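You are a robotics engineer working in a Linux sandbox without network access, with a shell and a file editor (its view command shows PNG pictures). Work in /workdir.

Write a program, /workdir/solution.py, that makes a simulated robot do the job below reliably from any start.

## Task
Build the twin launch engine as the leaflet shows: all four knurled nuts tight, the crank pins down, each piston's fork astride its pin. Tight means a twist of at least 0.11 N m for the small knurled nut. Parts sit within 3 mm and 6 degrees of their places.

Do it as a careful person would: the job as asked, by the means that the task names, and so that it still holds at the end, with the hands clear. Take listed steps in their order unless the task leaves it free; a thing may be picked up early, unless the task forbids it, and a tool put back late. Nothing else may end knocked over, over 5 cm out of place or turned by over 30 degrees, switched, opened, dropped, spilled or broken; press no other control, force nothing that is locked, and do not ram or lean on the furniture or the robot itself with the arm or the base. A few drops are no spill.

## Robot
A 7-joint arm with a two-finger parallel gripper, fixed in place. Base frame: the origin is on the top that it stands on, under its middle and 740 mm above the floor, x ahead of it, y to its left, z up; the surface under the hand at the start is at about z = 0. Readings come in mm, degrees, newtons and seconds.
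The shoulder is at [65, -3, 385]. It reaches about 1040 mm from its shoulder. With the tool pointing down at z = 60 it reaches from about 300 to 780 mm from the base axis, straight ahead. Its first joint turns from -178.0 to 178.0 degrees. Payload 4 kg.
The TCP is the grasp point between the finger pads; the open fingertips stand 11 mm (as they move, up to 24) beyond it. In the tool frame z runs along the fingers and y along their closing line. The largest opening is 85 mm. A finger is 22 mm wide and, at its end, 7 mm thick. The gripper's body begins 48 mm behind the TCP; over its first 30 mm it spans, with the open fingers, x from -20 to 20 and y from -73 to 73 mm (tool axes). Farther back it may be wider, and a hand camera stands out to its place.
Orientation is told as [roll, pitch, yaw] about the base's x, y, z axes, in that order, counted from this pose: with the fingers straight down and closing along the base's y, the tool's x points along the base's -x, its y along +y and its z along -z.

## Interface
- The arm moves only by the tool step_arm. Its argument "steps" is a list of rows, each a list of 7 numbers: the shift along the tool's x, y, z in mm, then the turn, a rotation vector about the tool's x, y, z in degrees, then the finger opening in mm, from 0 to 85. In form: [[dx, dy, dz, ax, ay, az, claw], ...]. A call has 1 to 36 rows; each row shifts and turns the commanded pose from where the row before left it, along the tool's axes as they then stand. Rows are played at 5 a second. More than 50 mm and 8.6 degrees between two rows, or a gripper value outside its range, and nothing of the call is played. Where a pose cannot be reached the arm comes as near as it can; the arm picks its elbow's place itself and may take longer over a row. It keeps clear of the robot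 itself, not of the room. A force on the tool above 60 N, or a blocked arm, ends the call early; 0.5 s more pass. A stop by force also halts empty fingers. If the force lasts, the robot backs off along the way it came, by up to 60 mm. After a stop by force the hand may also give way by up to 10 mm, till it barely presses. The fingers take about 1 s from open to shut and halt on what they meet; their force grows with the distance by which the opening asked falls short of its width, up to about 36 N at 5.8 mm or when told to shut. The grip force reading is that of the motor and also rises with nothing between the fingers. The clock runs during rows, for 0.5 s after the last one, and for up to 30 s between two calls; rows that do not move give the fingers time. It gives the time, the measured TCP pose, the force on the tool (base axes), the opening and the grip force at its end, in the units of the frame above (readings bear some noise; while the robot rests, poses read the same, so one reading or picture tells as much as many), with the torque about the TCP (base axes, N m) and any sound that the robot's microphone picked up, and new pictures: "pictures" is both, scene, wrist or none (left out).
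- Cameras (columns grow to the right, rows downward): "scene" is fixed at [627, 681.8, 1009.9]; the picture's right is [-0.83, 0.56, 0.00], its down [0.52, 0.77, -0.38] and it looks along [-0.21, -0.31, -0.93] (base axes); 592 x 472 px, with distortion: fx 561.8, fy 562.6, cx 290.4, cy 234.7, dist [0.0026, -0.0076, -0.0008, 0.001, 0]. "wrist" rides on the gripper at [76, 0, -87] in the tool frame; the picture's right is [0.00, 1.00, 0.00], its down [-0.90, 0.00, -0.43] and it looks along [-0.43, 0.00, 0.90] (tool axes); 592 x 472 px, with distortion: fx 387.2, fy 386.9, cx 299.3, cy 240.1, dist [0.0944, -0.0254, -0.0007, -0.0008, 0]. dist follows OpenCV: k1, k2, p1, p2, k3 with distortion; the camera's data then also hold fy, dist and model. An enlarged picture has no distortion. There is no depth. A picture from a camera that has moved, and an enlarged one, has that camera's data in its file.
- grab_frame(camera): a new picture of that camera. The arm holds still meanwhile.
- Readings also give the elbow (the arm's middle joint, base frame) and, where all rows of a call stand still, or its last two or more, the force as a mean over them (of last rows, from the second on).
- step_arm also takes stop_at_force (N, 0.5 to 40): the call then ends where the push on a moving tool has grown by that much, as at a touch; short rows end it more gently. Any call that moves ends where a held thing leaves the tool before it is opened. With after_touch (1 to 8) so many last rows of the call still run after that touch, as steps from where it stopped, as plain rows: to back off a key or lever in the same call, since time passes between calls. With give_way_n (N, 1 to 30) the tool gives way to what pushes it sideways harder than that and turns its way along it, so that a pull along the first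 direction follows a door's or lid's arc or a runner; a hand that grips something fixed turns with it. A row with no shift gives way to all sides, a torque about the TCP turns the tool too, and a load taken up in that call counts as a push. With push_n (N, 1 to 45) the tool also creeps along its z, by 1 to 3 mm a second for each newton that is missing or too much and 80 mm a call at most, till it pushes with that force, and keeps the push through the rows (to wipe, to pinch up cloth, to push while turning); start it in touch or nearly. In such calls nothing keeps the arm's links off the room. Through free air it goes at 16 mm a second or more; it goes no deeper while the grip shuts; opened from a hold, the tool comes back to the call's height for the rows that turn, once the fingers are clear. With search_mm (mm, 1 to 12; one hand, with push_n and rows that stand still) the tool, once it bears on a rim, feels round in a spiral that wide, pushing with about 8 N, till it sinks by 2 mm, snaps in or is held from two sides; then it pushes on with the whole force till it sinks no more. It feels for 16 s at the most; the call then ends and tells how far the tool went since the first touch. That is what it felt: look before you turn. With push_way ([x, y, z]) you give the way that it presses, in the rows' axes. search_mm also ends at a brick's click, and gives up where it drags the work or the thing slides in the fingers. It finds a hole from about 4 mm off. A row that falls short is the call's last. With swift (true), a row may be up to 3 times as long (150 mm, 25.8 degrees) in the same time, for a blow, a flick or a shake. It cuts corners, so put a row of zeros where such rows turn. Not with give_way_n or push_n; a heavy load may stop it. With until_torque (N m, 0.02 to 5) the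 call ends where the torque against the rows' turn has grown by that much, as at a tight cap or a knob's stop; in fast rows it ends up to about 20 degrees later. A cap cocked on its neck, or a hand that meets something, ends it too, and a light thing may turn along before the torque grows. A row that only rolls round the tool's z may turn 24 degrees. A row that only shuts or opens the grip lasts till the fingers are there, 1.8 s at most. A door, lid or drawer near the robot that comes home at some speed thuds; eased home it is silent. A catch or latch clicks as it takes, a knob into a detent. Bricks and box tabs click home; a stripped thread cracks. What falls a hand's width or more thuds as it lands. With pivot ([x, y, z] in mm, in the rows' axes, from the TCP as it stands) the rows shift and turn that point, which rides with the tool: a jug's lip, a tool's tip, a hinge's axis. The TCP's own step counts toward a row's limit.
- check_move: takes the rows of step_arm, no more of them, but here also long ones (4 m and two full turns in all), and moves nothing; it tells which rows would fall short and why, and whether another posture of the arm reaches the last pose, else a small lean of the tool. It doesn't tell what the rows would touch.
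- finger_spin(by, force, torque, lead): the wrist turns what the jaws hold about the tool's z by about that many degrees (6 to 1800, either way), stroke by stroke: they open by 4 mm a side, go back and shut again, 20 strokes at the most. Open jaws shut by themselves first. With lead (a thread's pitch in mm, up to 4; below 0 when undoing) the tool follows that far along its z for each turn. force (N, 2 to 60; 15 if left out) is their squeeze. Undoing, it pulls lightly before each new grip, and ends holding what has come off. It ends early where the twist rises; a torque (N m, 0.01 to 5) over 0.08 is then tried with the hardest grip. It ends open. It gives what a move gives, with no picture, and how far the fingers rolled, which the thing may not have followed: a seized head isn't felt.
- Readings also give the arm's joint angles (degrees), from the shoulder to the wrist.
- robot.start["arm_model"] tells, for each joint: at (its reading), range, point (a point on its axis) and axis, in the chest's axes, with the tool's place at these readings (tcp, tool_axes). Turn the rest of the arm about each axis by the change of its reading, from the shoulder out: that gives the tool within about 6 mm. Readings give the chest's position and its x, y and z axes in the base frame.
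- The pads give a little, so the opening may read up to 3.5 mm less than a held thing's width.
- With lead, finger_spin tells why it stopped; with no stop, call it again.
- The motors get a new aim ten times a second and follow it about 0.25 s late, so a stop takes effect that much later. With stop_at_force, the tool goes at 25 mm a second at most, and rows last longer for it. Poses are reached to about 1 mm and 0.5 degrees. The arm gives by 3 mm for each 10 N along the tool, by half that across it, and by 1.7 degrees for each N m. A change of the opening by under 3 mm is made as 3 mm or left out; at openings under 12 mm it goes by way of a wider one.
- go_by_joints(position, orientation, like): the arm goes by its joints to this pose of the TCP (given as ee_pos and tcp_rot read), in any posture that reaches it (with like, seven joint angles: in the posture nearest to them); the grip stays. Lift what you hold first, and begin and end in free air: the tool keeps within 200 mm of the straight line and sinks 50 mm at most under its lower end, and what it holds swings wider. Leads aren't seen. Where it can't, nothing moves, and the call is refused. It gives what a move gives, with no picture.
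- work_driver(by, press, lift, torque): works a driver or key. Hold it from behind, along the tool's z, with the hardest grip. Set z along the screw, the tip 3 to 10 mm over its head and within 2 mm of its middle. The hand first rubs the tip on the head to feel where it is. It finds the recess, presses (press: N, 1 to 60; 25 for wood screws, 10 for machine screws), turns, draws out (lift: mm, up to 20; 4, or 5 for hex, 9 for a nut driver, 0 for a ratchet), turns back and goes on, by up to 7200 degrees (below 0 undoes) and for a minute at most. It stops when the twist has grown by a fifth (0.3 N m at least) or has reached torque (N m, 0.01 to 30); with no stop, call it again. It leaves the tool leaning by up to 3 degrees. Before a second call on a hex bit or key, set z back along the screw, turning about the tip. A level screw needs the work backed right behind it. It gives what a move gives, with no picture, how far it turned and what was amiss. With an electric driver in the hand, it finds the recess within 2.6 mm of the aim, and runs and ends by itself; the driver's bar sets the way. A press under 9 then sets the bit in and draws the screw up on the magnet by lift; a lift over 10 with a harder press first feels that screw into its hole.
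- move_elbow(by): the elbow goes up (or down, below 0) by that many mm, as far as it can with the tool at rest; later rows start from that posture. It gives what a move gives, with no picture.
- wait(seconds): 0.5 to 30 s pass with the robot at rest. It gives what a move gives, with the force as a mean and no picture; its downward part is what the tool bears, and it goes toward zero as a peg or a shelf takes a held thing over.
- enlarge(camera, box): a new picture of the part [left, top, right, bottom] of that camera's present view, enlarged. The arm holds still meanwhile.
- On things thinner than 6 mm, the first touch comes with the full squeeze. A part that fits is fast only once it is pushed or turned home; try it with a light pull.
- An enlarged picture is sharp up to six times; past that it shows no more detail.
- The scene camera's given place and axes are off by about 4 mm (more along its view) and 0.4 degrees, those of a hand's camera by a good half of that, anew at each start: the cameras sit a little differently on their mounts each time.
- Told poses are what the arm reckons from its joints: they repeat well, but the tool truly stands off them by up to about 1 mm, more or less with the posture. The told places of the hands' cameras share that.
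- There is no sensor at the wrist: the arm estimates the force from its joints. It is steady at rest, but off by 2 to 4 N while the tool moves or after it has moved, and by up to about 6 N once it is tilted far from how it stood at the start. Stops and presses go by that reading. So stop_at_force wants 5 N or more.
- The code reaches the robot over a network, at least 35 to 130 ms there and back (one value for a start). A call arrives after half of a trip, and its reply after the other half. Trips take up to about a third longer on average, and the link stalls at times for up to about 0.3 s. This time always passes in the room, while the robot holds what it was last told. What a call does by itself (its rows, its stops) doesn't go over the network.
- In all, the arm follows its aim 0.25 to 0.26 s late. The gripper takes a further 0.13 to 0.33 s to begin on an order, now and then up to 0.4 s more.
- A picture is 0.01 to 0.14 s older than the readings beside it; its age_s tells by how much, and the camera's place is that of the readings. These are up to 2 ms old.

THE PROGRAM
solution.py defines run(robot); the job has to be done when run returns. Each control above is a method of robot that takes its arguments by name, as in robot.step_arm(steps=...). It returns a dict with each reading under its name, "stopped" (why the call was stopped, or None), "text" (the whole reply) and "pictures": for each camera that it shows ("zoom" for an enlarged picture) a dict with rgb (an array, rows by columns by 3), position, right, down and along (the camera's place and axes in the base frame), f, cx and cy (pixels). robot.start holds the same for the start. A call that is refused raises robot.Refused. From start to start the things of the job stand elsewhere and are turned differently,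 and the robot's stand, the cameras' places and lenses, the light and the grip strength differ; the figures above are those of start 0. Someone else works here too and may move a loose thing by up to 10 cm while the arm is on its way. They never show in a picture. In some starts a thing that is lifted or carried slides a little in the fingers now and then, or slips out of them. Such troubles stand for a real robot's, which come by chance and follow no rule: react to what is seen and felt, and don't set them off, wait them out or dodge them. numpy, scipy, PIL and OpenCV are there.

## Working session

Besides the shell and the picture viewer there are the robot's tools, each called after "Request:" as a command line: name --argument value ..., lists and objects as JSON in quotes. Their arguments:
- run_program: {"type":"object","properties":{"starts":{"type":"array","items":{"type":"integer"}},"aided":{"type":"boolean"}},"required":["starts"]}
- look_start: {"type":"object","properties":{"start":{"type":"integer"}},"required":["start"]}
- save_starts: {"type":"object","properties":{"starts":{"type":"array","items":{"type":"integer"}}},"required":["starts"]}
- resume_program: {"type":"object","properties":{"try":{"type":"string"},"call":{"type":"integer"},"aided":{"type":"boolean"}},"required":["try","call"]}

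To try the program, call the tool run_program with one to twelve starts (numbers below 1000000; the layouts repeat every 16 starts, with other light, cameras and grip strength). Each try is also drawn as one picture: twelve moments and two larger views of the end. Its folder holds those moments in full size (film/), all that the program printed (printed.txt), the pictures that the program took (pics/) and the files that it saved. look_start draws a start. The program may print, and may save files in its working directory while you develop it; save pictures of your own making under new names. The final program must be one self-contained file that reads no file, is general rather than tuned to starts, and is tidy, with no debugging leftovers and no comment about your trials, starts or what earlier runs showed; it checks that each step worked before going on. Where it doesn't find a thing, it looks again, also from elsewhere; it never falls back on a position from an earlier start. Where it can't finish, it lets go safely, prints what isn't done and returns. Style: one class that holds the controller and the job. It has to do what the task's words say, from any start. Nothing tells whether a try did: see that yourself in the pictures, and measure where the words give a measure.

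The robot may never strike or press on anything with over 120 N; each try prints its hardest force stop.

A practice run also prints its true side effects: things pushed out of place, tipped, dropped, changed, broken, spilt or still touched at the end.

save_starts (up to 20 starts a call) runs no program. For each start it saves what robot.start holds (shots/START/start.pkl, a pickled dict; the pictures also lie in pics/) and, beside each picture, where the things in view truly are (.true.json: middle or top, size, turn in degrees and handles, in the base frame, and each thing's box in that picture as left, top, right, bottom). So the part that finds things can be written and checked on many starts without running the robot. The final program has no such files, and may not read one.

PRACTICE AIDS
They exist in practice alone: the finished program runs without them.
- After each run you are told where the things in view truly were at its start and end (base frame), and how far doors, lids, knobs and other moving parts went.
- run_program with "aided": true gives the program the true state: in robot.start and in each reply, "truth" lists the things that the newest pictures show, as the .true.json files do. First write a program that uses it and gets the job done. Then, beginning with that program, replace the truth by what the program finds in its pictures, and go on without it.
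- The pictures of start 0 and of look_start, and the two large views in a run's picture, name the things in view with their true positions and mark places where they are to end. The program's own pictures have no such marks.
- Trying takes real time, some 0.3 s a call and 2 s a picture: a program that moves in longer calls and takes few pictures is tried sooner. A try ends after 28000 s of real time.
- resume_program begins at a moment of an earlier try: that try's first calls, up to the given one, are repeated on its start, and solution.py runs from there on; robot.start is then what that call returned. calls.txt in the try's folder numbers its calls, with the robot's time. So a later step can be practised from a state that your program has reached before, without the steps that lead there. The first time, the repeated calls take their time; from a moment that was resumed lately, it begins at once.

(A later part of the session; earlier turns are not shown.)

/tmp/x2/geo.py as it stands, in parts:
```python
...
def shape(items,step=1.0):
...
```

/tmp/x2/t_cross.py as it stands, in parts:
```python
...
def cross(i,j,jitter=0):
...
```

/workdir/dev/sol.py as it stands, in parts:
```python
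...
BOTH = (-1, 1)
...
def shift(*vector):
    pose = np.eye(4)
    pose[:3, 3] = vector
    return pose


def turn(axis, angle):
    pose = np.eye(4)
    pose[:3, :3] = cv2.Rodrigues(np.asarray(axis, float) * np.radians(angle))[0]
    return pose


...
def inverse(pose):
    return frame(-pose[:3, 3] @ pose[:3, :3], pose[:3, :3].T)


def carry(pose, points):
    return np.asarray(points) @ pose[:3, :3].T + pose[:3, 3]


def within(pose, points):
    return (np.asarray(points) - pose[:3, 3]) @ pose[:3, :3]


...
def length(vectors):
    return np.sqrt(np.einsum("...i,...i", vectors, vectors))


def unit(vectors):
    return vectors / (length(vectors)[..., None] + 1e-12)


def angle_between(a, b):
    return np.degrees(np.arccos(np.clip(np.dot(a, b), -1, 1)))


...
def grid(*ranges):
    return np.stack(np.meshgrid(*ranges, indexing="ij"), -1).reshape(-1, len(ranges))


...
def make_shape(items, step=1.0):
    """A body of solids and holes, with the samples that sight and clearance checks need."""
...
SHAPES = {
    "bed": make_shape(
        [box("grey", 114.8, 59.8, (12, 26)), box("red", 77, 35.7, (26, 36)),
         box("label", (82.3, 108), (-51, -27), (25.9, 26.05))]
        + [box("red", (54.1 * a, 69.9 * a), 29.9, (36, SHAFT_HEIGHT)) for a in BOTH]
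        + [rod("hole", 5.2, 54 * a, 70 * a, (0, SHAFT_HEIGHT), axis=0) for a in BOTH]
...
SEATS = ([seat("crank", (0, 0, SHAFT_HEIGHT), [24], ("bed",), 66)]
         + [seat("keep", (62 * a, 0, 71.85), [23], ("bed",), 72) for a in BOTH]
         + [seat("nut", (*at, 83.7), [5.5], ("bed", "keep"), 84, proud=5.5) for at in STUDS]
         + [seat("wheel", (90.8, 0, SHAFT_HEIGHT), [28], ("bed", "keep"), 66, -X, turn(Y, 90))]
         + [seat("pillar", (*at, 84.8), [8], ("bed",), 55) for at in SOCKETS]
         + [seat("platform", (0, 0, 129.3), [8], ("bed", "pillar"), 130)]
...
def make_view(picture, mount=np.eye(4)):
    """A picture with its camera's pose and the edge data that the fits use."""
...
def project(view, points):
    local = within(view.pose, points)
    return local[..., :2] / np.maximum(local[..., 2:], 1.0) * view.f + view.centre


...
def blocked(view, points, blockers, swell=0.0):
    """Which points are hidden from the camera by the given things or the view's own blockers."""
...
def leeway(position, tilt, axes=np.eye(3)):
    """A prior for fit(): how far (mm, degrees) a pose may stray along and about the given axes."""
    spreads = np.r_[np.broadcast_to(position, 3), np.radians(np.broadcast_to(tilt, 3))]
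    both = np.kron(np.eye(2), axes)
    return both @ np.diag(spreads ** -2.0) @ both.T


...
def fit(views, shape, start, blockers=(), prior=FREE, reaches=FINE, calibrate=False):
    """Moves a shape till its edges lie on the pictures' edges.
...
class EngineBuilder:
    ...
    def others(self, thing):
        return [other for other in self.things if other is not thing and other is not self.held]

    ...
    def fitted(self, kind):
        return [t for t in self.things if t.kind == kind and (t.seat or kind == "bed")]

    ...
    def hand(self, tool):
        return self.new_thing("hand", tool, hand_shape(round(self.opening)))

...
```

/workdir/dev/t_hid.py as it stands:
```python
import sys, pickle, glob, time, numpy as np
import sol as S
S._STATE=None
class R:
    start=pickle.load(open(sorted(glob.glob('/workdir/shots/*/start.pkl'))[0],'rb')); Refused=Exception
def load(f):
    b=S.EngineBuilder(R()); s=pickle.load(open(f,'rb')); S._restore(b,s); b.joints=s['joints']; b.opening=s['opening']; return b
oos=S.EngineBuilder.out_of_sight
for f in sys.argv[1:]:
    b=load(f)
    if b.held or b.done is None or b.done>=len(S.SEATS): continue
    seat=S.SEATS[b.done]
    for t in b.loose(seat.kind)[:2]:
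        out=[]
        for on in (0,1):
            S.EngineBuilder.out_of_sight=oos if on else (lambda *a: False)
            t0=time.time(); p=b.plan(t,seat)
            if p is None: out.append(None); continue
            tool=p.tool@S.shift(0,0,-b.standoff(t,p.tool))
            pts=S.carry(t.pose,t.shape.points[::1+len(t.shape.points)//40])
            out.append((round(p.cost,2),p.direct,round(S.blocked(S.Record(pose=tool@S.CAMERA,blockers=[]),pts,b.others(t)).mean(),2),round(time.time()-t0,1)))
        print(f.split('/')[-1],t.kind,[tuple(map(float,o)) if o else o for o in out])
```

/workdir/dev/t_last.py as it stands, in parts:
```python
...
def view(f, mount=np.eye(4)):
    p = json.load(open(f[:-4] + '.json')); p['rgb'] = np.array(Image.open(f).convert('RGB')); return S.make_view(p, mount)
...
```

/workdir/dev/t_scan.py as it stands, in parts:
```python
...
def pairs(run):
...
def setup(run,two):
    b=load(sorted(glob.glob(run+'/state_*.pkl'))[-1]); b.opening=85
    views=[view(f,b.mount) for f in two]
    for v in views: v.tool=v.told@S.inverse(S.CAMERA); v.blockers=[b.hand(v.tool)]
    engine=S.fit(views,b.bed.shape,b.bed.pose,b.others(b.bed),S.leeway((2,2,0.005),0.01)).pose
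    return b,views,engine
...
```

View /tmp/m.png

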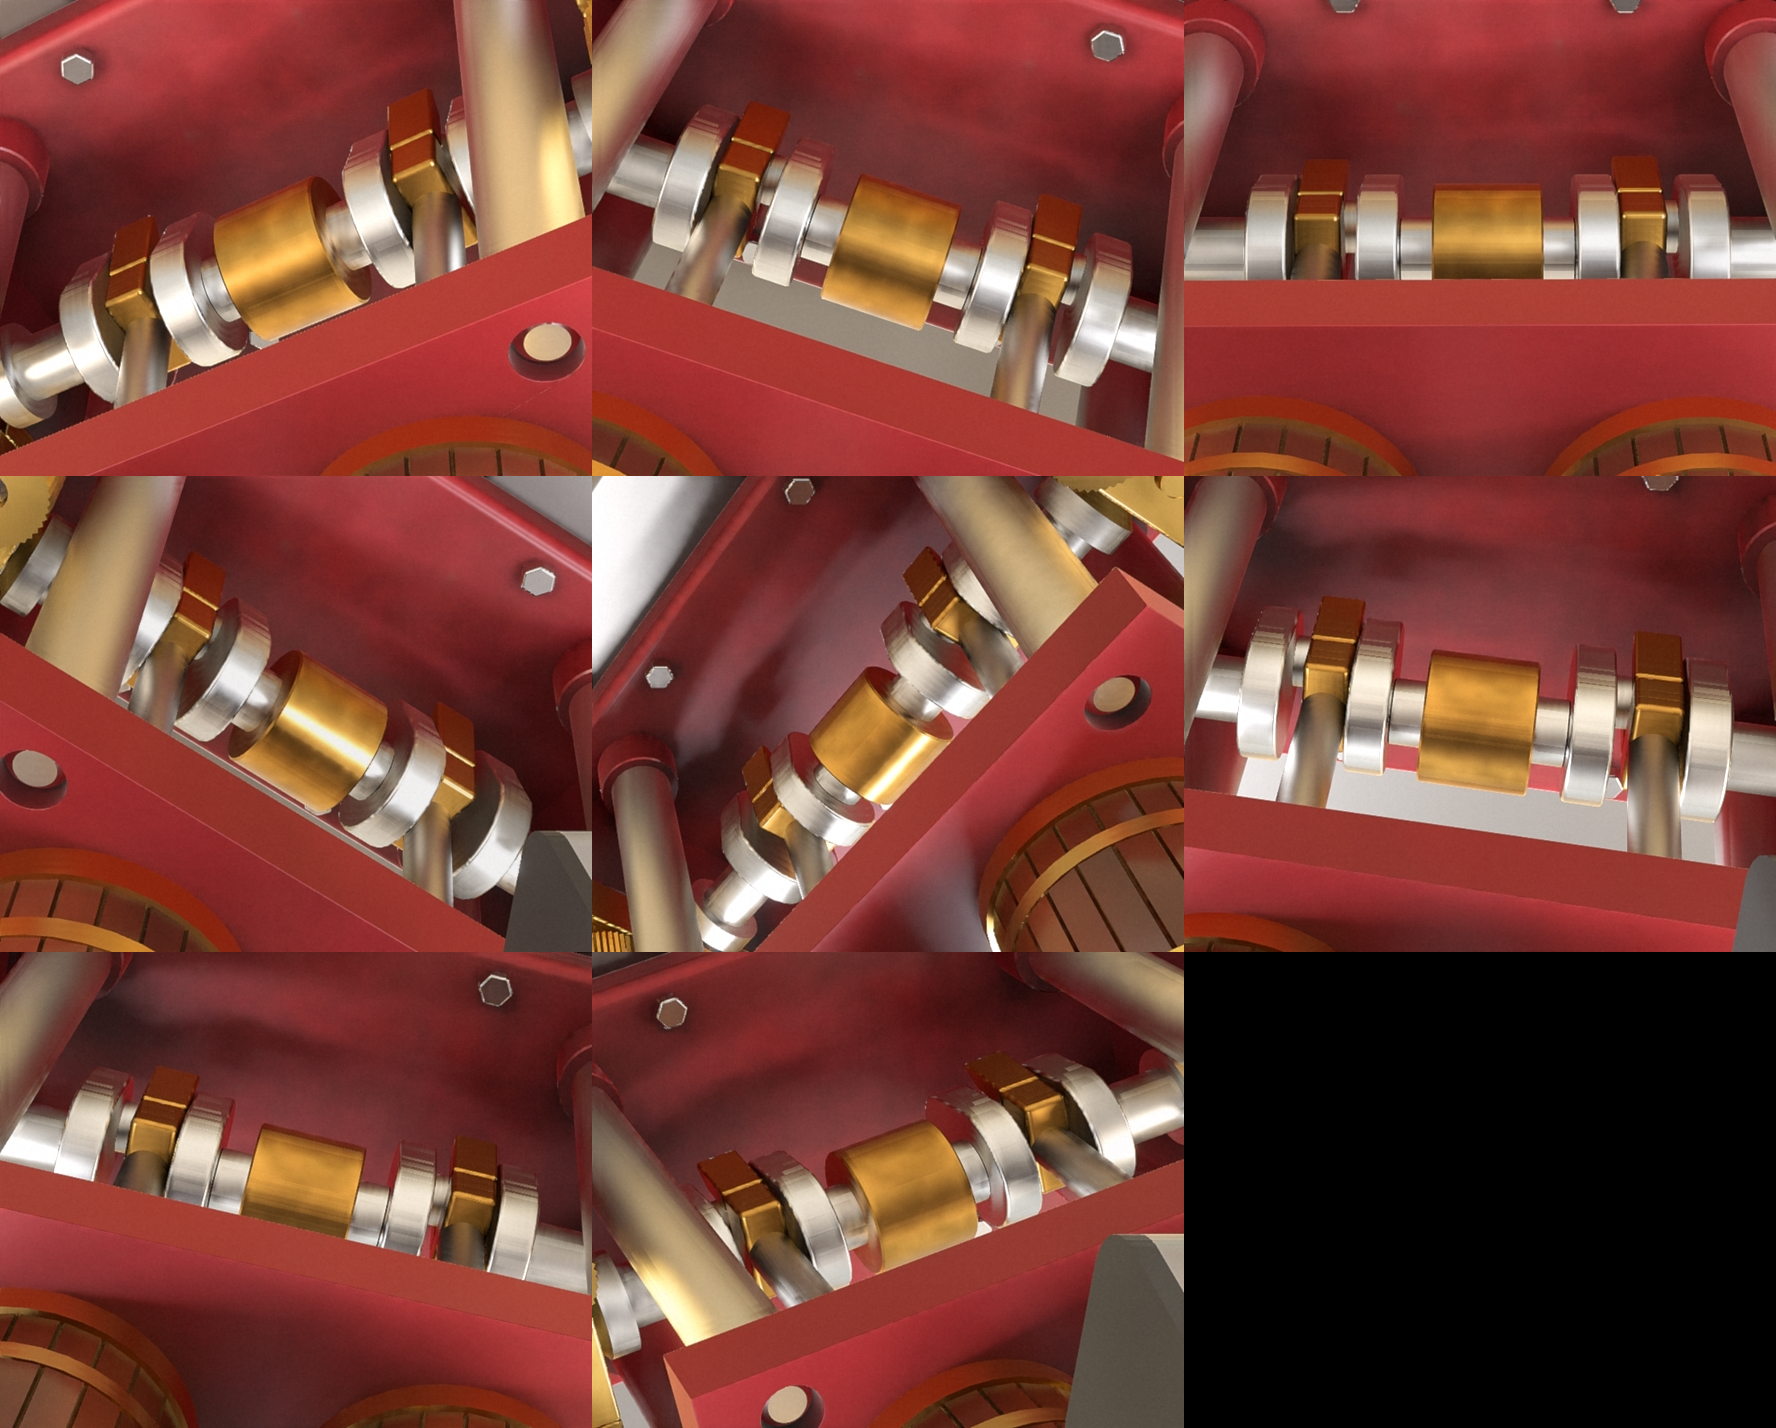

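```bash
cd /workdir/dev; export OMP_NUM_THREADS=1 OPENBLAS_NUM_THREADS=1; cat > t_mf.py <<'E'
import sys
sys.argv=['x']
exec(open('t_last.py').read())
import cv2
from sol import *
d=pickle.load(open('../runs/079_start164/rolls.pkl','rb'))
b=load(sorted(glob.glob('../runs/079_start164/state_*.pkl'))[-1]); b.opening=85
crank=b.fitted('crank')[0]
TR={0:4.3,4:8.6,8:12.2,-4:0.7,-8:-3.2}
def mk(p):
    v=S.make_view(p,b.mount); v.tool=v.told@S.inverse(S.CAMERA); v.blockers=[b.hand(v.tool)]; return v
home=b.bed.pose@SEATS[0].pose
CORE=make_shape([s for s in SHAPES['crank'].solids[:-8]]+SHAPES['crank'].solids[-8::2])
ROLLS=np.arange(-24,24.1,0.5)
def profile(v,pose,rolls=ROLLS):
    eye=within(pose,v.pose[:3,3]); 
    xs=np.concatenate([a*(low+np.linspace(0.9,4.9,16)) for a in BOTH for low in (13.1,29.1)])
    c=9*np.stack([np.sin(np.radians(rolls)),-np.cos(np.radians(rolls))],1)
    e=eye[1:]-c; dist=length(e)[:,None]; u=e/dist; n=np.stack([u[:,1],-u[:,0]],1)*np.sign(eye[1])
    n=n*np.sqrt(1-(8/dist)**2)+u*8/dist
    p=c+8*n
    pts=carry(pose,np.concatenate([np.broadcast_to(xs[None,:,None],(len(rolls),len(xs),1)),np.broadcast_to(p[:,None],(len(rolls),len(xs),2))],2))
    px=project(v,pts).astype(np.float32)
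    ok=~blocked(v,pts.reshape(-1,3),b.others(crank),0.5).reshape(pts.shape[:2]).any(0)
    img=cv2.remap(v.rgb.astype(np.float32),px[...,0],px[...,1],cv2.INTER_LINEAR)
    return img,ok
if __name__=='__main__':
  rows=[]
  for e in d:
    v=mk(e['views'][1])
    f=fit([v],CORE,home,b.others(crank),leeway((2,1,1),0.01,home[:3,:3]),(2,1,0.5,0.3))
    img,ok=profile(v,f.pose,np.arange(-45,45.1,0.5))
    img=img*(0.5+0.5*ok[None,:,None])
    k=int((TR[e['total']]+45)*2); img[k,::8]=(0,255,0)
    rows.append(np.pad(img,((2,2),(2,2),(0,0))))
    print(e['total'],e['heading'],e['slant'],round(f.score,2),within(home,f.pose[:3,3]).round(2))
  W=np.vstack([np.hstack(rows[i*8:i*8+8]) for i in range(5)])
  Image.fromarray(np.uint8(np.clip(W*1.5,0,255))).resize((W.shape[1]*3,int(W.shape[0]*1.3))).save('/tmp/m.png')
E
python t_mf.py
```

```text
0 -120 36 0.66 [-0.99 -0.23  0.83]
0 -90 36 0.63 [-0.8  -0.15  0.7 ]
0 -90 28 0.63 [-0.78  0.34  1.22]
0 -60 36 0.63 [-0.89 -0.27  0.53]
0 60 36 0.61 [ 0.04 -0.31  0.33]
0 90 36 0.61 [-0.23 -0.2   0.26]
0 90 28 0.58 [-0.49 -0.27  0.15]
0 120 36 0.64 [-0.7  -0.49  0.47]
4 -120 36 0.66 [-0.83 -0.57  0.81]
4 -90 36 0.61 [-0.44 -0.27  0.62]
4 -90 28 0.61 [-0.49  0.41  1.33]
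4 -60 36 0.63 [-0.68 -0.57  0.49]
4 60 36 0.62 [ 0.   -0.31  0.34]
4 90 36 0.61 [-0.19 -0.09  0.27]
4 90 28 0.59 [-0.5  -0.28  0.16]
4 120 36 0.62 [-0.53 -0.19  0.39]
8 -120 36 0.65 [-1.08 -0.75  0.9 ]
8 -90 36 0.62 [-0.91 -0.17  0.93]
8 -90 28 0.61 [-0.48  0.58  1.24]
8 -60 36 0.62 [-0.57 -0.41  0.56]
8 60 36 0.6 [ 0.22 -0.29 -0.  ]
8 90 36 0.59 [-0.19 -0.15  0.15]
8 90 28 0.56 [-0.46 -0.33  0.19]
8 120 36 0.62 [-0.5  -0.06  0.55]
-4 -120 36 0.66 [-1.01 -0.52  0.79]
-4 -90 36 0.64 [-0.8  -0.19  0.82]
-4 -90 28 0.62 [-0.56  0.46  1.38]
-4 -60 36 0.63 [-0.7  -0.4   0.64]
-4 60 36 0.62 [ 0.02 -0.28  0.16]
-4 90 36 0.61 [-0.14 -0.29  0.58]
-4 90 28 0.55 [-0.48 -0.17  0.08]
-4 120 36 0.63 [-0.57 -0.14  0.53]
-8 -120 36 0.66 [-0.84 -0.44  0.86]
-8 -90 36 0.61 [-0.71 -0.31  0.55]
-8 -90 28 0.57 [-0.54 -0.41  0.51]
-8 -60 36 0.65 [-0.6  -0.47  0.54]
-8 60 36 0.61 [-0.25 -0.24  0.24]
-8 90 36 0.61 [-0.28 -0.42  0.42]
-8 90 28 0.6 [-0.1  -0.76  1.13]
-8 120 36 0.63 [-0.63 -0.51  0.22]
```

View /tmp/m.png

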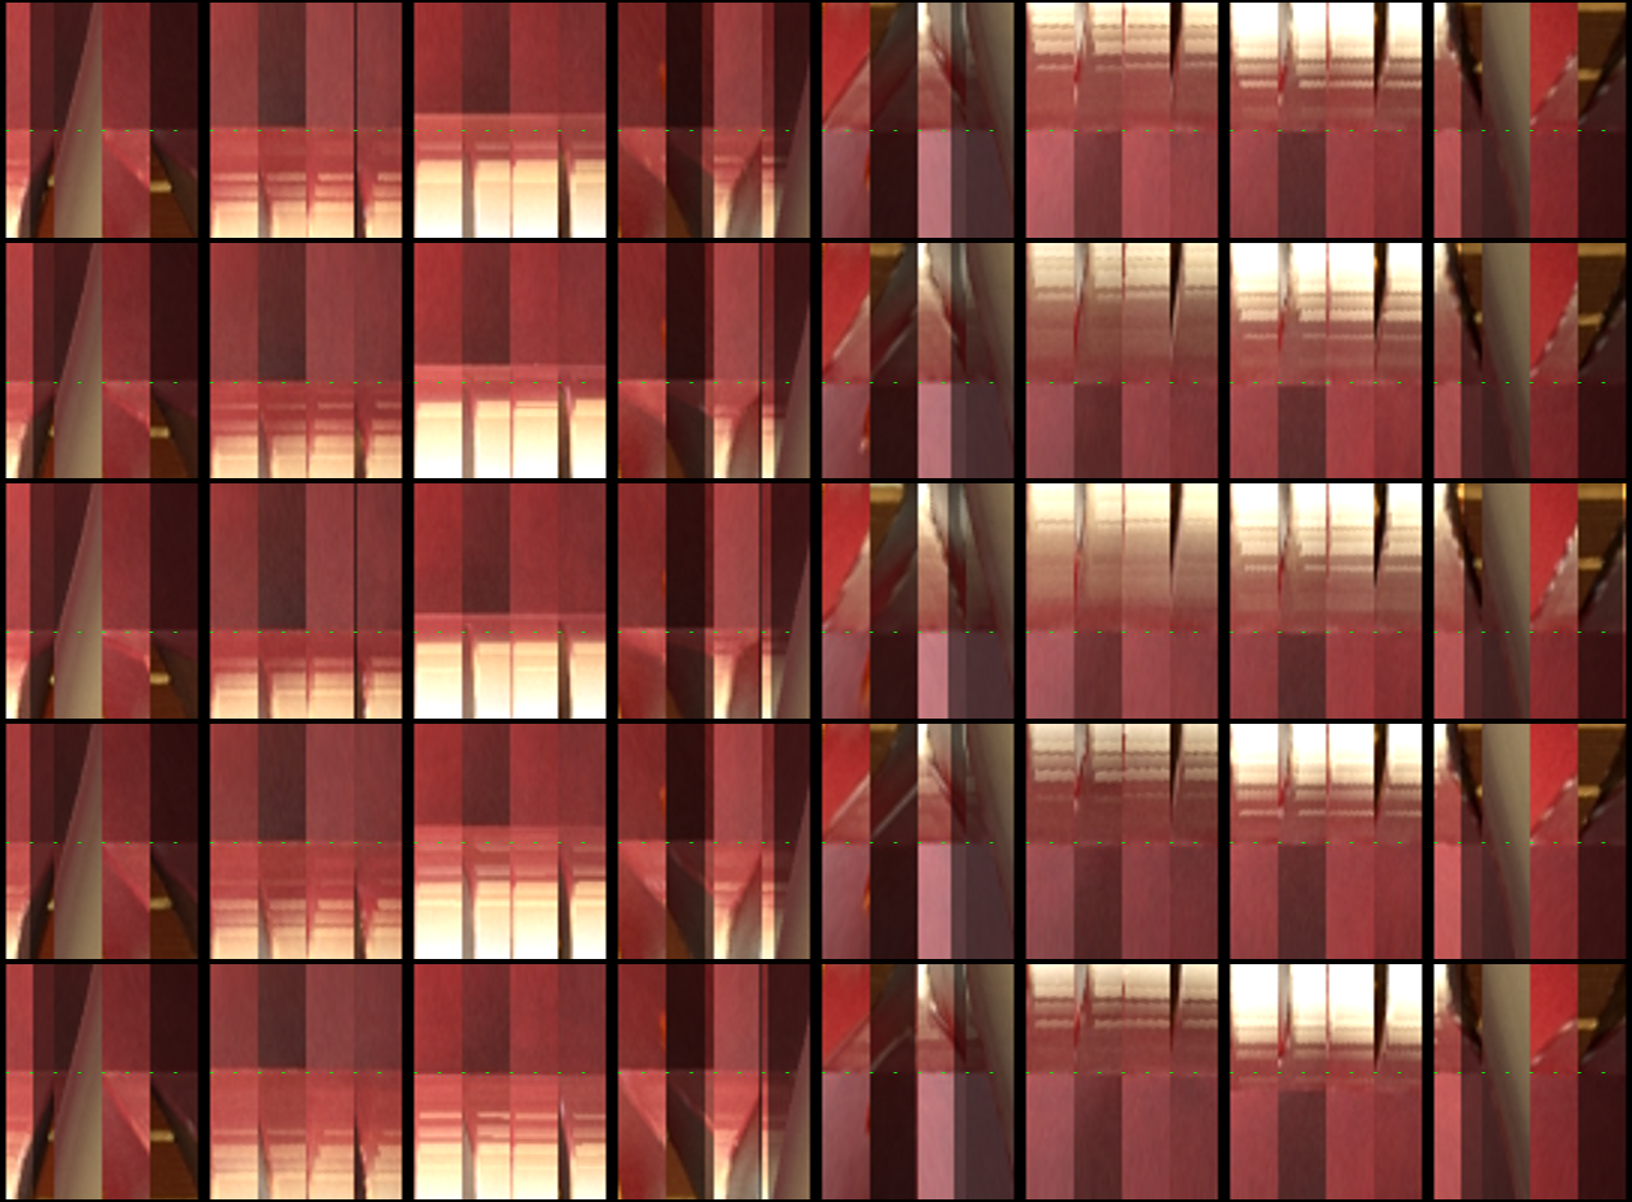

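```bash
cd /workdir/dev; export OMP_NUM_THREADS=1 OPENBLAS_NUM_THREADS=1; cat > t_mf2.py <<'E'
import sys
__name__='m'
exec(open('t_mf.py').read())
from scipy import ndimage
ROLLS=np.arange(-36,36.1,0.5)
def evidence(v,pose,blockers,g0=0.06):
    eye=within(pose,v.pose[:3,3]); side=np.sign(eye[1])
    webs=grid([13.1,29.1,-18.9,-34.9],np.linspace(1,4.8,16)).sum(1)
    lobe=lambda r: carry(pose@turn(X,r),np.c_[webs,np.zeros((len(webs),2))+(0,-9)])
    across=unit(np.cross(pose[:3,0],v.pose[:3,3]-pose[:3,3]))*-side
    pts=np.array([lobe(r) for r in ROLLS]); 
    across=unit(np.cross(pose[:3,0],v.pose[:3,3]-pts))*-side
    pts=pts+8*across
    px=project(v,pts).astype(np.float32)
    img=cv2.remap(np.sqrt(v.rgb.astype(np.float32)+8),px[...,0],px[...,1],cv2.INTER_LINEAR).reshape(len(ROLLS),4,-1,3).mean(2)
    ok=~blocked(v,pts[len(pts)//2],blockers,0.5).reshape(4,-1).any(1)
    g=length(ndimage.gaussian_filter1d(img,1.5,0,order=1))*2
    s=(g/(g+g0))[::int(side)]
    beyond=np.array([s[min(k+5,len(s)-1):k+25].mean(0) for k in range(len(s))])
    e=(s*(1-beyond)**2)[::int(side)]
    return e[:,ok].sum(1),ok.sum()
def peak(e):
    m=np.abs(ROLLS)<=26
    k=np.argmax(e*m); rest=(e*m*(np.abs(ROLLS-ROLLS[k])>3.5)).max()
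    return ROLLS[k],rest/max(e[k],1e-9)
def centre(v,b,crank,home): return fit([v],CORE,home,b.others(crank),leeway((2,1,1),0.01,home[:3,:3]),(2,1,0.5,0.3)).pose
for which in (1,0):
  for tot in TR:
    out=[];E=0
    for e in [e for e in d if e['total']==tot]:
        v=mk(e['views'][which]); ev,n=evidence(v,centre(v,b,crank,home),b.others(crank))
        r,q=peak(ev); out.append('%5.1f/%.1f/%d'%(r-TR[tot],q,n)); E=E+ev*(e['slant']>30)
    print(which,TR[tot],*out,'all',peak(E))
exec(open('t_scan.py').read().split("if __name__")[0].split('import re')[1].join(['import re','']))
for run in sorted(glob.glob('/workdir/runs/078_start*')):
    for two,r in pairs(run):
        bb,views,engine=setup(run,two); cr=bb.fitted('crank')[0]; hm=engine@S.SEATS[0].pose
        out=[];E=0
        for v in views:
            if angle_between(unit(v.pose[:3,3]-hm[:3,3]),Z)>30:
                ev,n=evidence(v,centre(v,bb,cr,hm),bb.others(cr)); E=E+ev; out.append('%5.1f/%.1f/%d'%(*peak(ev),n))
        print(run[-3:],'%6.1f'%r,*out,'all %.1f %.2f'%peak(E))
E
time python t_mf2.py
```

```text
1 4.3  -1.3/0.5/2  -2.3/0.5/4  -7.3/0.5/4  -2.3/0.5/3   0.2/0.6/3   0.2/0.9/4  -0.3/0.6/4   0.7/0.5/2 all (np.float64(3.0), np.float32(0.4863052))
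1 8.6  -1.1/0.4/3  -1.1/0.5/4  -7.6/0.5/4  -1.6/0.5/3   1.4/0.5/3   0.4/0.6/4   1.4/0.4/4   0.9/0.6/3 all (np.float64(8.0), np.float32(0.4631209))
1 12.2  -1.7/0.4/3  -1.7/0.6/4  -8.2/0.5/4  -2.2/0.5/3   0.8/0.4/3  -0.2/0.5/4   0.3/0.6/4   0.3/0.4/3 all (np.float64(11.0), np.float32(0.43005538))
1 0.7  -0.7/0.4/3  -1.2/0.5/4  -7.2/0.4/4  -1.7/0.4/3   0.8/0.5/3   1.3/0.8/4   0.8/0.6/4   1.3/0.5/3 all (np.float64(0.5), np.float32(0.4039729))
1 -3.2  -1.3/0.5/3  -2.3/0.8/4  -0.3/0.6/4  -1.8/0.5/3   0.2/0.5/3   0.7/0.7/4   6.7/0.6/4   0.7/0.6/2 all (np.float64(-4.0), np.float32(0.4980035))
0 4.3  -2.3/0.5/2  -3.3/0.6/4  -4.3/0.7/4  -2.3/0.5/3   2.2/0.5/3   1.2/0.4/4   1.7/0.6/4   1.2/0.5/2 all (np.float64(4.0), np.float32(0.7271968))
0 8.6  -3.1/0.5/3  -2.6/0.7/4  -3.1/0.6/4  -2.6/0.6/3   2.4/0.6/3   1.9/0.5/4   3.9/0.8/4   1.9/0.5/3 all (np.float64(8.0), np.float32(0.7926551))
0 12.2  -3.2/0.6/3  -3.7/0.5/4  -3.2/0.6/4  -2.7/0.5/3   2.8/0.6/3   1.3/0.5/4   2.3/0.5/4   2.8/0.5/3 all (np.float64(11.0), np.float32(0.89808404))
0 0.7  -2.2/0.4/3  -3.2/0.6/4  -3.2/0.6/4  -2.2/0.6/3   2.3/0.5/3   2.3/0.6/4   2.8/0.8/4   1.3/0.5/3 all (np.float64(0.0), np.float32(0.73694736))
0 -3.2  -2.8/0.6/3  -3.8/0.5/4  -3.3/0.9/4  -2.8/0.5/3   1.7/0.5/3   0.2/0.7/4   5.2/1.0/4   1.7/0.5/2 all (np.float64(-5.5), np.float32(0.7332855))
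176   -1.5  -8.5/0.9/4 all -8.5 0.85
176    3.6  -1.5/0.8/4 all -1.5 0.76
176   22.5  -9.0/0.7/4 all -9.0 0.69
176  -24.6  10.0/0.6/4 all 10.0 0.58
176  -41.7  -7.5/0.6/4 all -7.5 0.65
176   32.3  19.5/0.5/4 all 19.5 0.54
176   -7.9  -8.5/0.9/4 all -8.5 0.86
176    8.5   6.5/0.8/4 all 6.5 0.82
176   -3.5 -10.5/0.6/4 all -10.5 0.63
176   -3.6 -10.0/0.8/4 all -10.0 0.78
176   -0.3  -7.5/0.6/4 all -7.5 0.63
177   -4.2  -7.0/0.8/4  -2.5/1.0/4 all -7.5 0.85
177    3.2   1.5/0.8/2   5.5/0.8/4 all 4.5 0.76
177   -2.4  -5.0/0.9/4  -1.5/0.9/4 all -2.5 0.84
183   -1.9  -5.0/0.6/4   0.5/0.6/2 all -5.0 0.76
183    5.4   3.0/0.7/4   8.5/0.4/2 all 3.0 0.89
183   -3.2  -7.0/0.6/4  -1.5/0.6/2 all -6.0 0.82
183   -2.4  -6.5/0.6/4  -3.0/0.6/3 all -4.5 0.77
185   -2.6  -6.5/0.7/4  -3.5/0.4/2 all -5.0 0.67
185    4.6   1.5/0.8/4   7.5/0.8/2 all 3.0 0.78
185   -2.3  -6.5/0.7/4  -4.0/0.5/2 all -5.5 0.69
189   -3.2  -7.5/0.8/4  19.5/1.0/4 all -7.0 0.90
189    5.4   3.5/0.6/3   3.0/0.7/3 all 3.0 0.66
189   -3.8  -7.5/0.9/4  19.0/1.0/4 all -7.0 0.94
189   -0.8  -2.5/0.8/3   3.5/0.9/4 all -1.0 0.91
196    1.4  -2.0/0.7/4   3.5/0.6/3 all -1.5 0.89
196   -4.2  -8.0/0.5/4  -2.5/0.7/4 all -5.5 0.83
196    3.2  -0.5/0.5/4   5.0/0.5/2 all -0.5 0.80
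196    0.7  -2.5/0.6/4   3.0/0.6/2 all -2.5 0.72
201   -0.1  -2.0/0.7/4   1.5/0.8/3 all -1.0 0.68
201    4.8   2.5/0.9/4   3.0/0.6/1 all 2.5 0.76
201   -1.8  -5.0/0.8/4  -3.0/0.5/1 all -5.0 0.67
real	0m13.420s
user	0m13.157s
sys	0m0.240s
```

```bash
cd /workdir/dev; export OMP_NUM_THREADS=1 OPENBLAS_NUM_THREADS=1; cat > t_mf3.py <<'E'
import sys
__name__='m'
exec(open('t_mf.py').read())
from scipy import ndimage
def outer_edge(view, axes, near, reach):
    way = unit(axes[0, -1] - axes[0, 0])
    across = unit(np.cross(way, view.pose[:3, 3] - axes))
    across *= -np.sign(across[..., 2:])
    radii = near + np.arange(-reach, reach + 1.5, 0.05)
    pixels = project(view, axes + radii[:, None, None, None] * across).reshape(len(radii), -1, 2).astype(np.float32)
    strips = cv2.remap(np.sqrt(view.rgb.astype(np.float32) + 8), pixels[..., 0], pixels[..., 1], cv2.INTER_LINEAR)
    strips = strips.reshape(len(radii), *axes.shape).mean(2)
    steps = length(ndimage.gaussian_filter1d(strips, SIG, 0, order=1))
    steps /= steps + G0
    marks = np.array([(steps[k] * (1 - steps[k + 7:k + 30].mean(0)) ** 2).sum() for k in range(len(radii) - 30)])
    k=marks.argmax()
    return radii[k], (marks*(np.abs(radii[:len(marks)]-radii[k])>0.45)).max()/marks[k]
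SIG,G0=2,0.025
def roll_of(v,pose):
    rods=lambda xs,half,z: carry(pose,grid(xs,np.linspace(-half,half,16),[z])@[[1,0,0],[1,0,0],[0,0,1]]).reshape(len(xs),16,3)
    sleeve,q1=outer_edge(v,rods([-4,4],2.5,0),9.9,1.6)
    lobes,q2=outer_edge(v,rods([-32,-16,16,32],1.8,-9),sleeve-1.9,2.5)
    _,y,z=within(pose@shift(0,0,-9),v.pose[:3,3])
    return np.sign(y)*np.degrees((lobes-sleeve+1.9)/9*np.hypot(y,z)/z),sleeve-9.9,q1,q2
for which in (1,0):
  for tot in TR:
    out=[]
    for e in [e for e in d if e['total']==tot]:
        v=mk(e['views'][which]); r,s,q1,q2=roll_of(v,home@shift(-0.5,0,0))
        out.append('%5.1f(%.2f %.1f %.1f)'%(r-TR[tot],s,q1,q2))
    print(which,TR[tot],*out)
exec(open('t_scan.py').read().split("if __name__")[0].split('import re')[1].join(['import re','']))
for run in sorted(glob.glob('/workdir/runs/078_start*')):
    for two,r in pairs(run):
        bb,views,engine=setup(run,two); cr=bb.fitted('crank')[0]; hm=engine@S.SEATS[0].pose
        print(run[-3:],'%6.1f'%r,*['%d %5.1f(%.2f %.1f %.1f)'%(np.sign(within(hm,v.pose[:3,3])[1]),*roll_of(v,hm)) for v in views])
E
time python t_mf3.py
```

```text
1 4.3   1.3(0.10 0.5 0.5)   0.4(0.05 0.4 0.4)   1.1(0.30 0.6 0.5)   1.3(0.40 0.5 0.5)  -1.7(-0.20 0.4 0.4)  -1.2(-0.15 0.5 0.5)  -1.4(-0.15 0.5 0.6)  -0.2(-0.55 0.6 0.5)
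1 8.6   1.1(0.35 0.5 0.4)   2.7(0.30 0.6 0.4)   1.5(0.30 0.6 0.5)   1.5(0.65 0.5 0.4)  -0.4(-0.25 0.6 0.4)  -1.6(0.00 0.4 0.5)  -0.3(-0.15 0.4 0.5)  -0.4(-0.25 0.5 0.5)
1 12.2   1.3(0.50 0.5 0.4)   0.7(-0.15 0.4 0.5)   1.1(0.20 0.5 0.5)   1.2(0.50 0.5 0.5)  -1.8(0.00 0.6 0.4)  -2.5(-0.05 0.4 0.4)  -1.1(-0.25 0.5 0.6)  -1.4(-0.25 0.6 0.5)
1 0.7   1.9(0.40 0.5 0.4)   1.3(0.00 0.5 0.5)   1.5(0.20 0.5 0.4)   1.9(0.50 0.5 0.5)  -1.1(-0.10 0.5 0.5)  -0.7(-0.35 0.4 0.7)  -0.7(0.00 0.5 0.6)   0.4(-0.30 0.5 0.5)
1 -3.2   1.3(0.30 0.5 0.4)   1.2(0.40 0.6 0.4)   2.1(0.40 0.5 0.7)   1.3(0.55 0.5 0.5)  -1.6(-0.10 0.4 0.4)  -1.1(-0.35 0.5 0.7)  -0.4(-0.15 0.4 0.5)  -0.2(-0.45 0.7 0.5)
0 4.3   2.1(0.40 0.7 0.5)   2.4(0.45 0.7 0.6)   1.4(0.65 0.7 0.6)   2.4(0.70 0.6 0.7)  -0.6(0.00 0.5 0.6)  -0.8(0.10 0.4 0.4)  -2.1(0.20 0.6 0.6)  -0.9(-0.30 0.6 0.5)
0 8.6   2.6(0.80 0.8 0.6)   4.7(0.75 0.7 0.7)   2.2(0.65 0.7 0.6)   1.5(0.85 0.6 0.6)  -1.5(0.00 0.6 0.7)  -1.2(0.20 0.7 0.5)  -1.1(0.15 0.7 0.8)  -1.5(0.05 0.8 0.6)
0 12.2   2.8(0.95 0.7 0.6)   2.2(0.25 0.7 0.6)   1.1(0.45 0.7 0.8)   2.0(0.70 0.6 0.6)  -1.4(0.15 0.6 0.5)  -2.1(0.20 0.5 0.4)  -1.5(0.05 0.6 0.5)  -1.0(0.00 0.5 0.4)
0 0.7   2.3(0.65 0.6 0.4)   3.6(0.60 0.7 0.6)   2.2(0.55 0.7 0.5)   1.9(0.65 0.7 0.6)  -0.3(0.10 0.6 0.7)  -0.3(-0.15 0.5 0.6)  -1.1(0.30 0.6 0.8)  -0.7(-0.05 0.6 0.6)
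0 -3.2   2.5(0.65 0.7 0.6)   2.8(0.85 0.8 0.5)   1.8(0.65 0.7 0.9)   1.0(0.70 0.7 0.5)  -1.6(0.15 0.6 0.5)  -1.9(-0.10 0.6 0.7)  -1.8(0.10 0.7 1.0)  -0.9(-0.10 0.6 0.5)
176   -1.5 -1  -1.6(0.25 0.8 0.8) 1  -3.1(0.45 0.7 0.6)
176    3.6 -1   4.8(0.30 0.7 0.7) 1   3.1(0.40 0.8 0.6)
176   22.5 -1  -2.4(0.45 0.6 0.7) 1  16.7(0.65 1.0 1.0)
176  -24.6 -1 -18.7(0.30 0.7 0.6) 1  -7.9(0.65 0.7 0.6)
176  -41.7 -1  -1.2(0.35 0.7 0.6) 1  -0.7(0.50 0.7 0.6)
176   32.3 -1  13.1(0.35 0.8 0.9) 1  -0.0(0.60 0.7 1.0)
176   -7.9 -1  -1.2(0.15 0.7 0.8) 1  -2.4(0.40 0.8 0.6)
176    8.5 -1  12.3(0.25 0.7 0.8) 1   9.9(0.40 0.7 0.6)
176   -3.5 -1  -4.0(0.25 0.8 0.6) 1  -4.4(0.55 0.8 0.6)
176   -3.6 -1  -2.8(0.35 0.7 0.6) 1  -5.5(0.65 0.8 0.8)
176   -0.3 -1   2.0(0.60 0.8 0.6) 1  -3.1(0.60 0.7 0.8)
177   -4.2 -1  -3.2(0.75 0.8 0.7) 1  -4.8(-0.05 0.5 1.0)
177    3.2 -1   4.2(0.65 0.7 0.9) 1   3.2(-0.10 0.7 0.8)
177   -2.4 -1  -2.0(0.70 0.6 0.8) 1  -4.4(-0.10 0.5 0.7)
183   -1.9 -1   2.0(0.50 0.8 0.6) 1  -1.5(0.40 0.7 0.7)
183    5.4 -1   9.2(0.40 0.7 0.7) 1   6.9(0.30 0.6 0.5)
183   -3.2 -1   0.0(0.90 0.7 0.6) 1  -3.6(0.05 0.6 0.6)
183   -2.4 -1   0.4(0.95 0.7 0.5) -1   0.0(1.00 0.6 0.6)
185   -2.6 -1   1.6(1.05 0.7 0.7) -1  -0.7(1.05 0.6 0.5)
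185    4.6 -1   7.1(0.55 0.8 0.8) 1   2.2(0.05 0.5 0.9)
185   -2.3 -1   0.8(1.25 0.5 0.6) -1   0.7(1.15 0.6 0.5)
189   -3.2 -1   0.0(0.70 0.7 0.8) 1  -4.0(0.15 0.6 1.0)
189    5.4 -1   8.8(0.90 0.8 0.5) -1   9.2(0.95 0.9 0.8)
189   -3.8 -1  -2.0(0.50 1.0 0.8) 1  -2.8(0.05 0.8 1.0)
189   -0.8 -1   2.7(0.35 0.7 0.8) 1  16.4(0.30 0.7 0.8)
196    1.4 -1   3.9(0.70 0.7 0.7) 1  -0.0(0.60 0.6 0.6)
196   -4.2 -1  -2.0(0.25 0.7 0.6) 1  -4.7(0.70 0.5 0.7)
196    3.2 -1   5.1(0.50 0.7 0.5) 1   2.5(0.55 0.6 0.4)
196    0.7 -1   3.5(0.50 0.7 0.6) 1   0.7(0.40 0.6 0.6)
201   -0.1 -1   1.2(0.20 0.8 0.6) 1  -1.1(0.50 0.6 0.9)
201    4.8 -1   8.3(0.80 0.7 0.9) -1   6.5(0.65 0.7 0.9)
201   -1.8 -1   0.0(0.55 0.7 0.8) -1  -0.7(0.40 0.6 0.7)
real	0m7.565s
user	0m7.382s
sys	0m0.176s
```

```bash
cd /workdir; for f in runs/076_start*/log.txt runs/078_start*/log.txt; do echo -n "${f:5:12} "; grep -E "  crank |== seat (wheel|platform|crank)|TILT (crank|wheel|TRUED)" $f | awk '/==/{printf " | %s:", $4} /TILT/{printf " T%s", $4} /  crank /{printf " %s", $5}'; echo; done
```

```text
076_start172  | crank: -26.17 1.72 T(2) | wheel: | wheel: 11.44 -0.52 T(1) | platform:
076_start174  | crank: 78.30 17.49 1.11 T(2) | wheel: 10.42 0.82 T(1) | platform:
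076_start175  | crank: | crank: 76.31 15.98 -4.93 10.46 -2.88 T(3) | wheel: -10.63 -1.32 T(1) | platform:
076_start179  | crank: -2.41 T(3) | wheel: -10.97 -0.04 T(0) | platform:
076_start180  | crank: -0.64 T(0) | wheel: -1.33 T(1) | platform:
076_start182  | crank: 1.32 T(1) | wheel: 11.73 -0.51 T(1) | platform:
076_start184  | crank: -78.79 -17.71 0.14 T(0) | wheel: 1.20 T(1) | platform:
078_start176  | crank: 78.97 23.24 0.84 T(0) | wheel: 2.75 T(2) | platform: 4.49 -4.42 3.68 1.76 -1.05 T(1) | platform: -0.76 4.61 -2.34 -1.05 T(2) -1.46 3.60 22.53 -24.64 -41.70 32.29 T(3) -7.89 8.52 -3.52 -3.62 -0.29 T(2)
078_start177  | crank: -0.81 T(2) | wheel: -11.13 -0.39 T(1) | platform: -1.58 4.42 -3.15 -1.41 T(1) -4.23 3.25 -2.40 T(2)
078_start181  | crank: 0.10 T(1) | wheel: 3.76 -0.27 T(1) | platform: -1.70 4.73 -2.51 -2.33 -0.34 T(1)
078_start183  | crank: -1.27 T(2) | wheel: -10.93 -1.18 T(1) | platform: -1.49 4.06 -2.39 -2.20 0.87 T(0) -1.89 5.37 -3.17 -2.39 T(1)
078_start185  | crank: -0.83 T(0) | wheel: -4.53 -0.81 T(1) | platform: -1.24 3.97 -3.74 -0.03 T(0) -2.60 4.63 -2.29 T(1)
078_start189  | crank: 0.26 T(1) | wheel: -11.02 0.26 T(0) | platform: -0.63 4.26 -2.22 -1.78 -0.26 T(0) -3.24 5.36 -3.82 -0.81 T(1)
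078_start196  | crank: -0.76 T(1) | wheel: -5.45 0.08 T(0) | platform: 0.66 -4.60 3.26 0.88 T(1) 1.44 -4.19 3.25 0.73 T(1)
078_start201  | crank: -0.98 T(1) | wheel: -1.69 T(1) | platform: -1.34 4.24 -2.46 -1.91 0.05 T(0) -0.05 4.77 -1.84 T(2)
```

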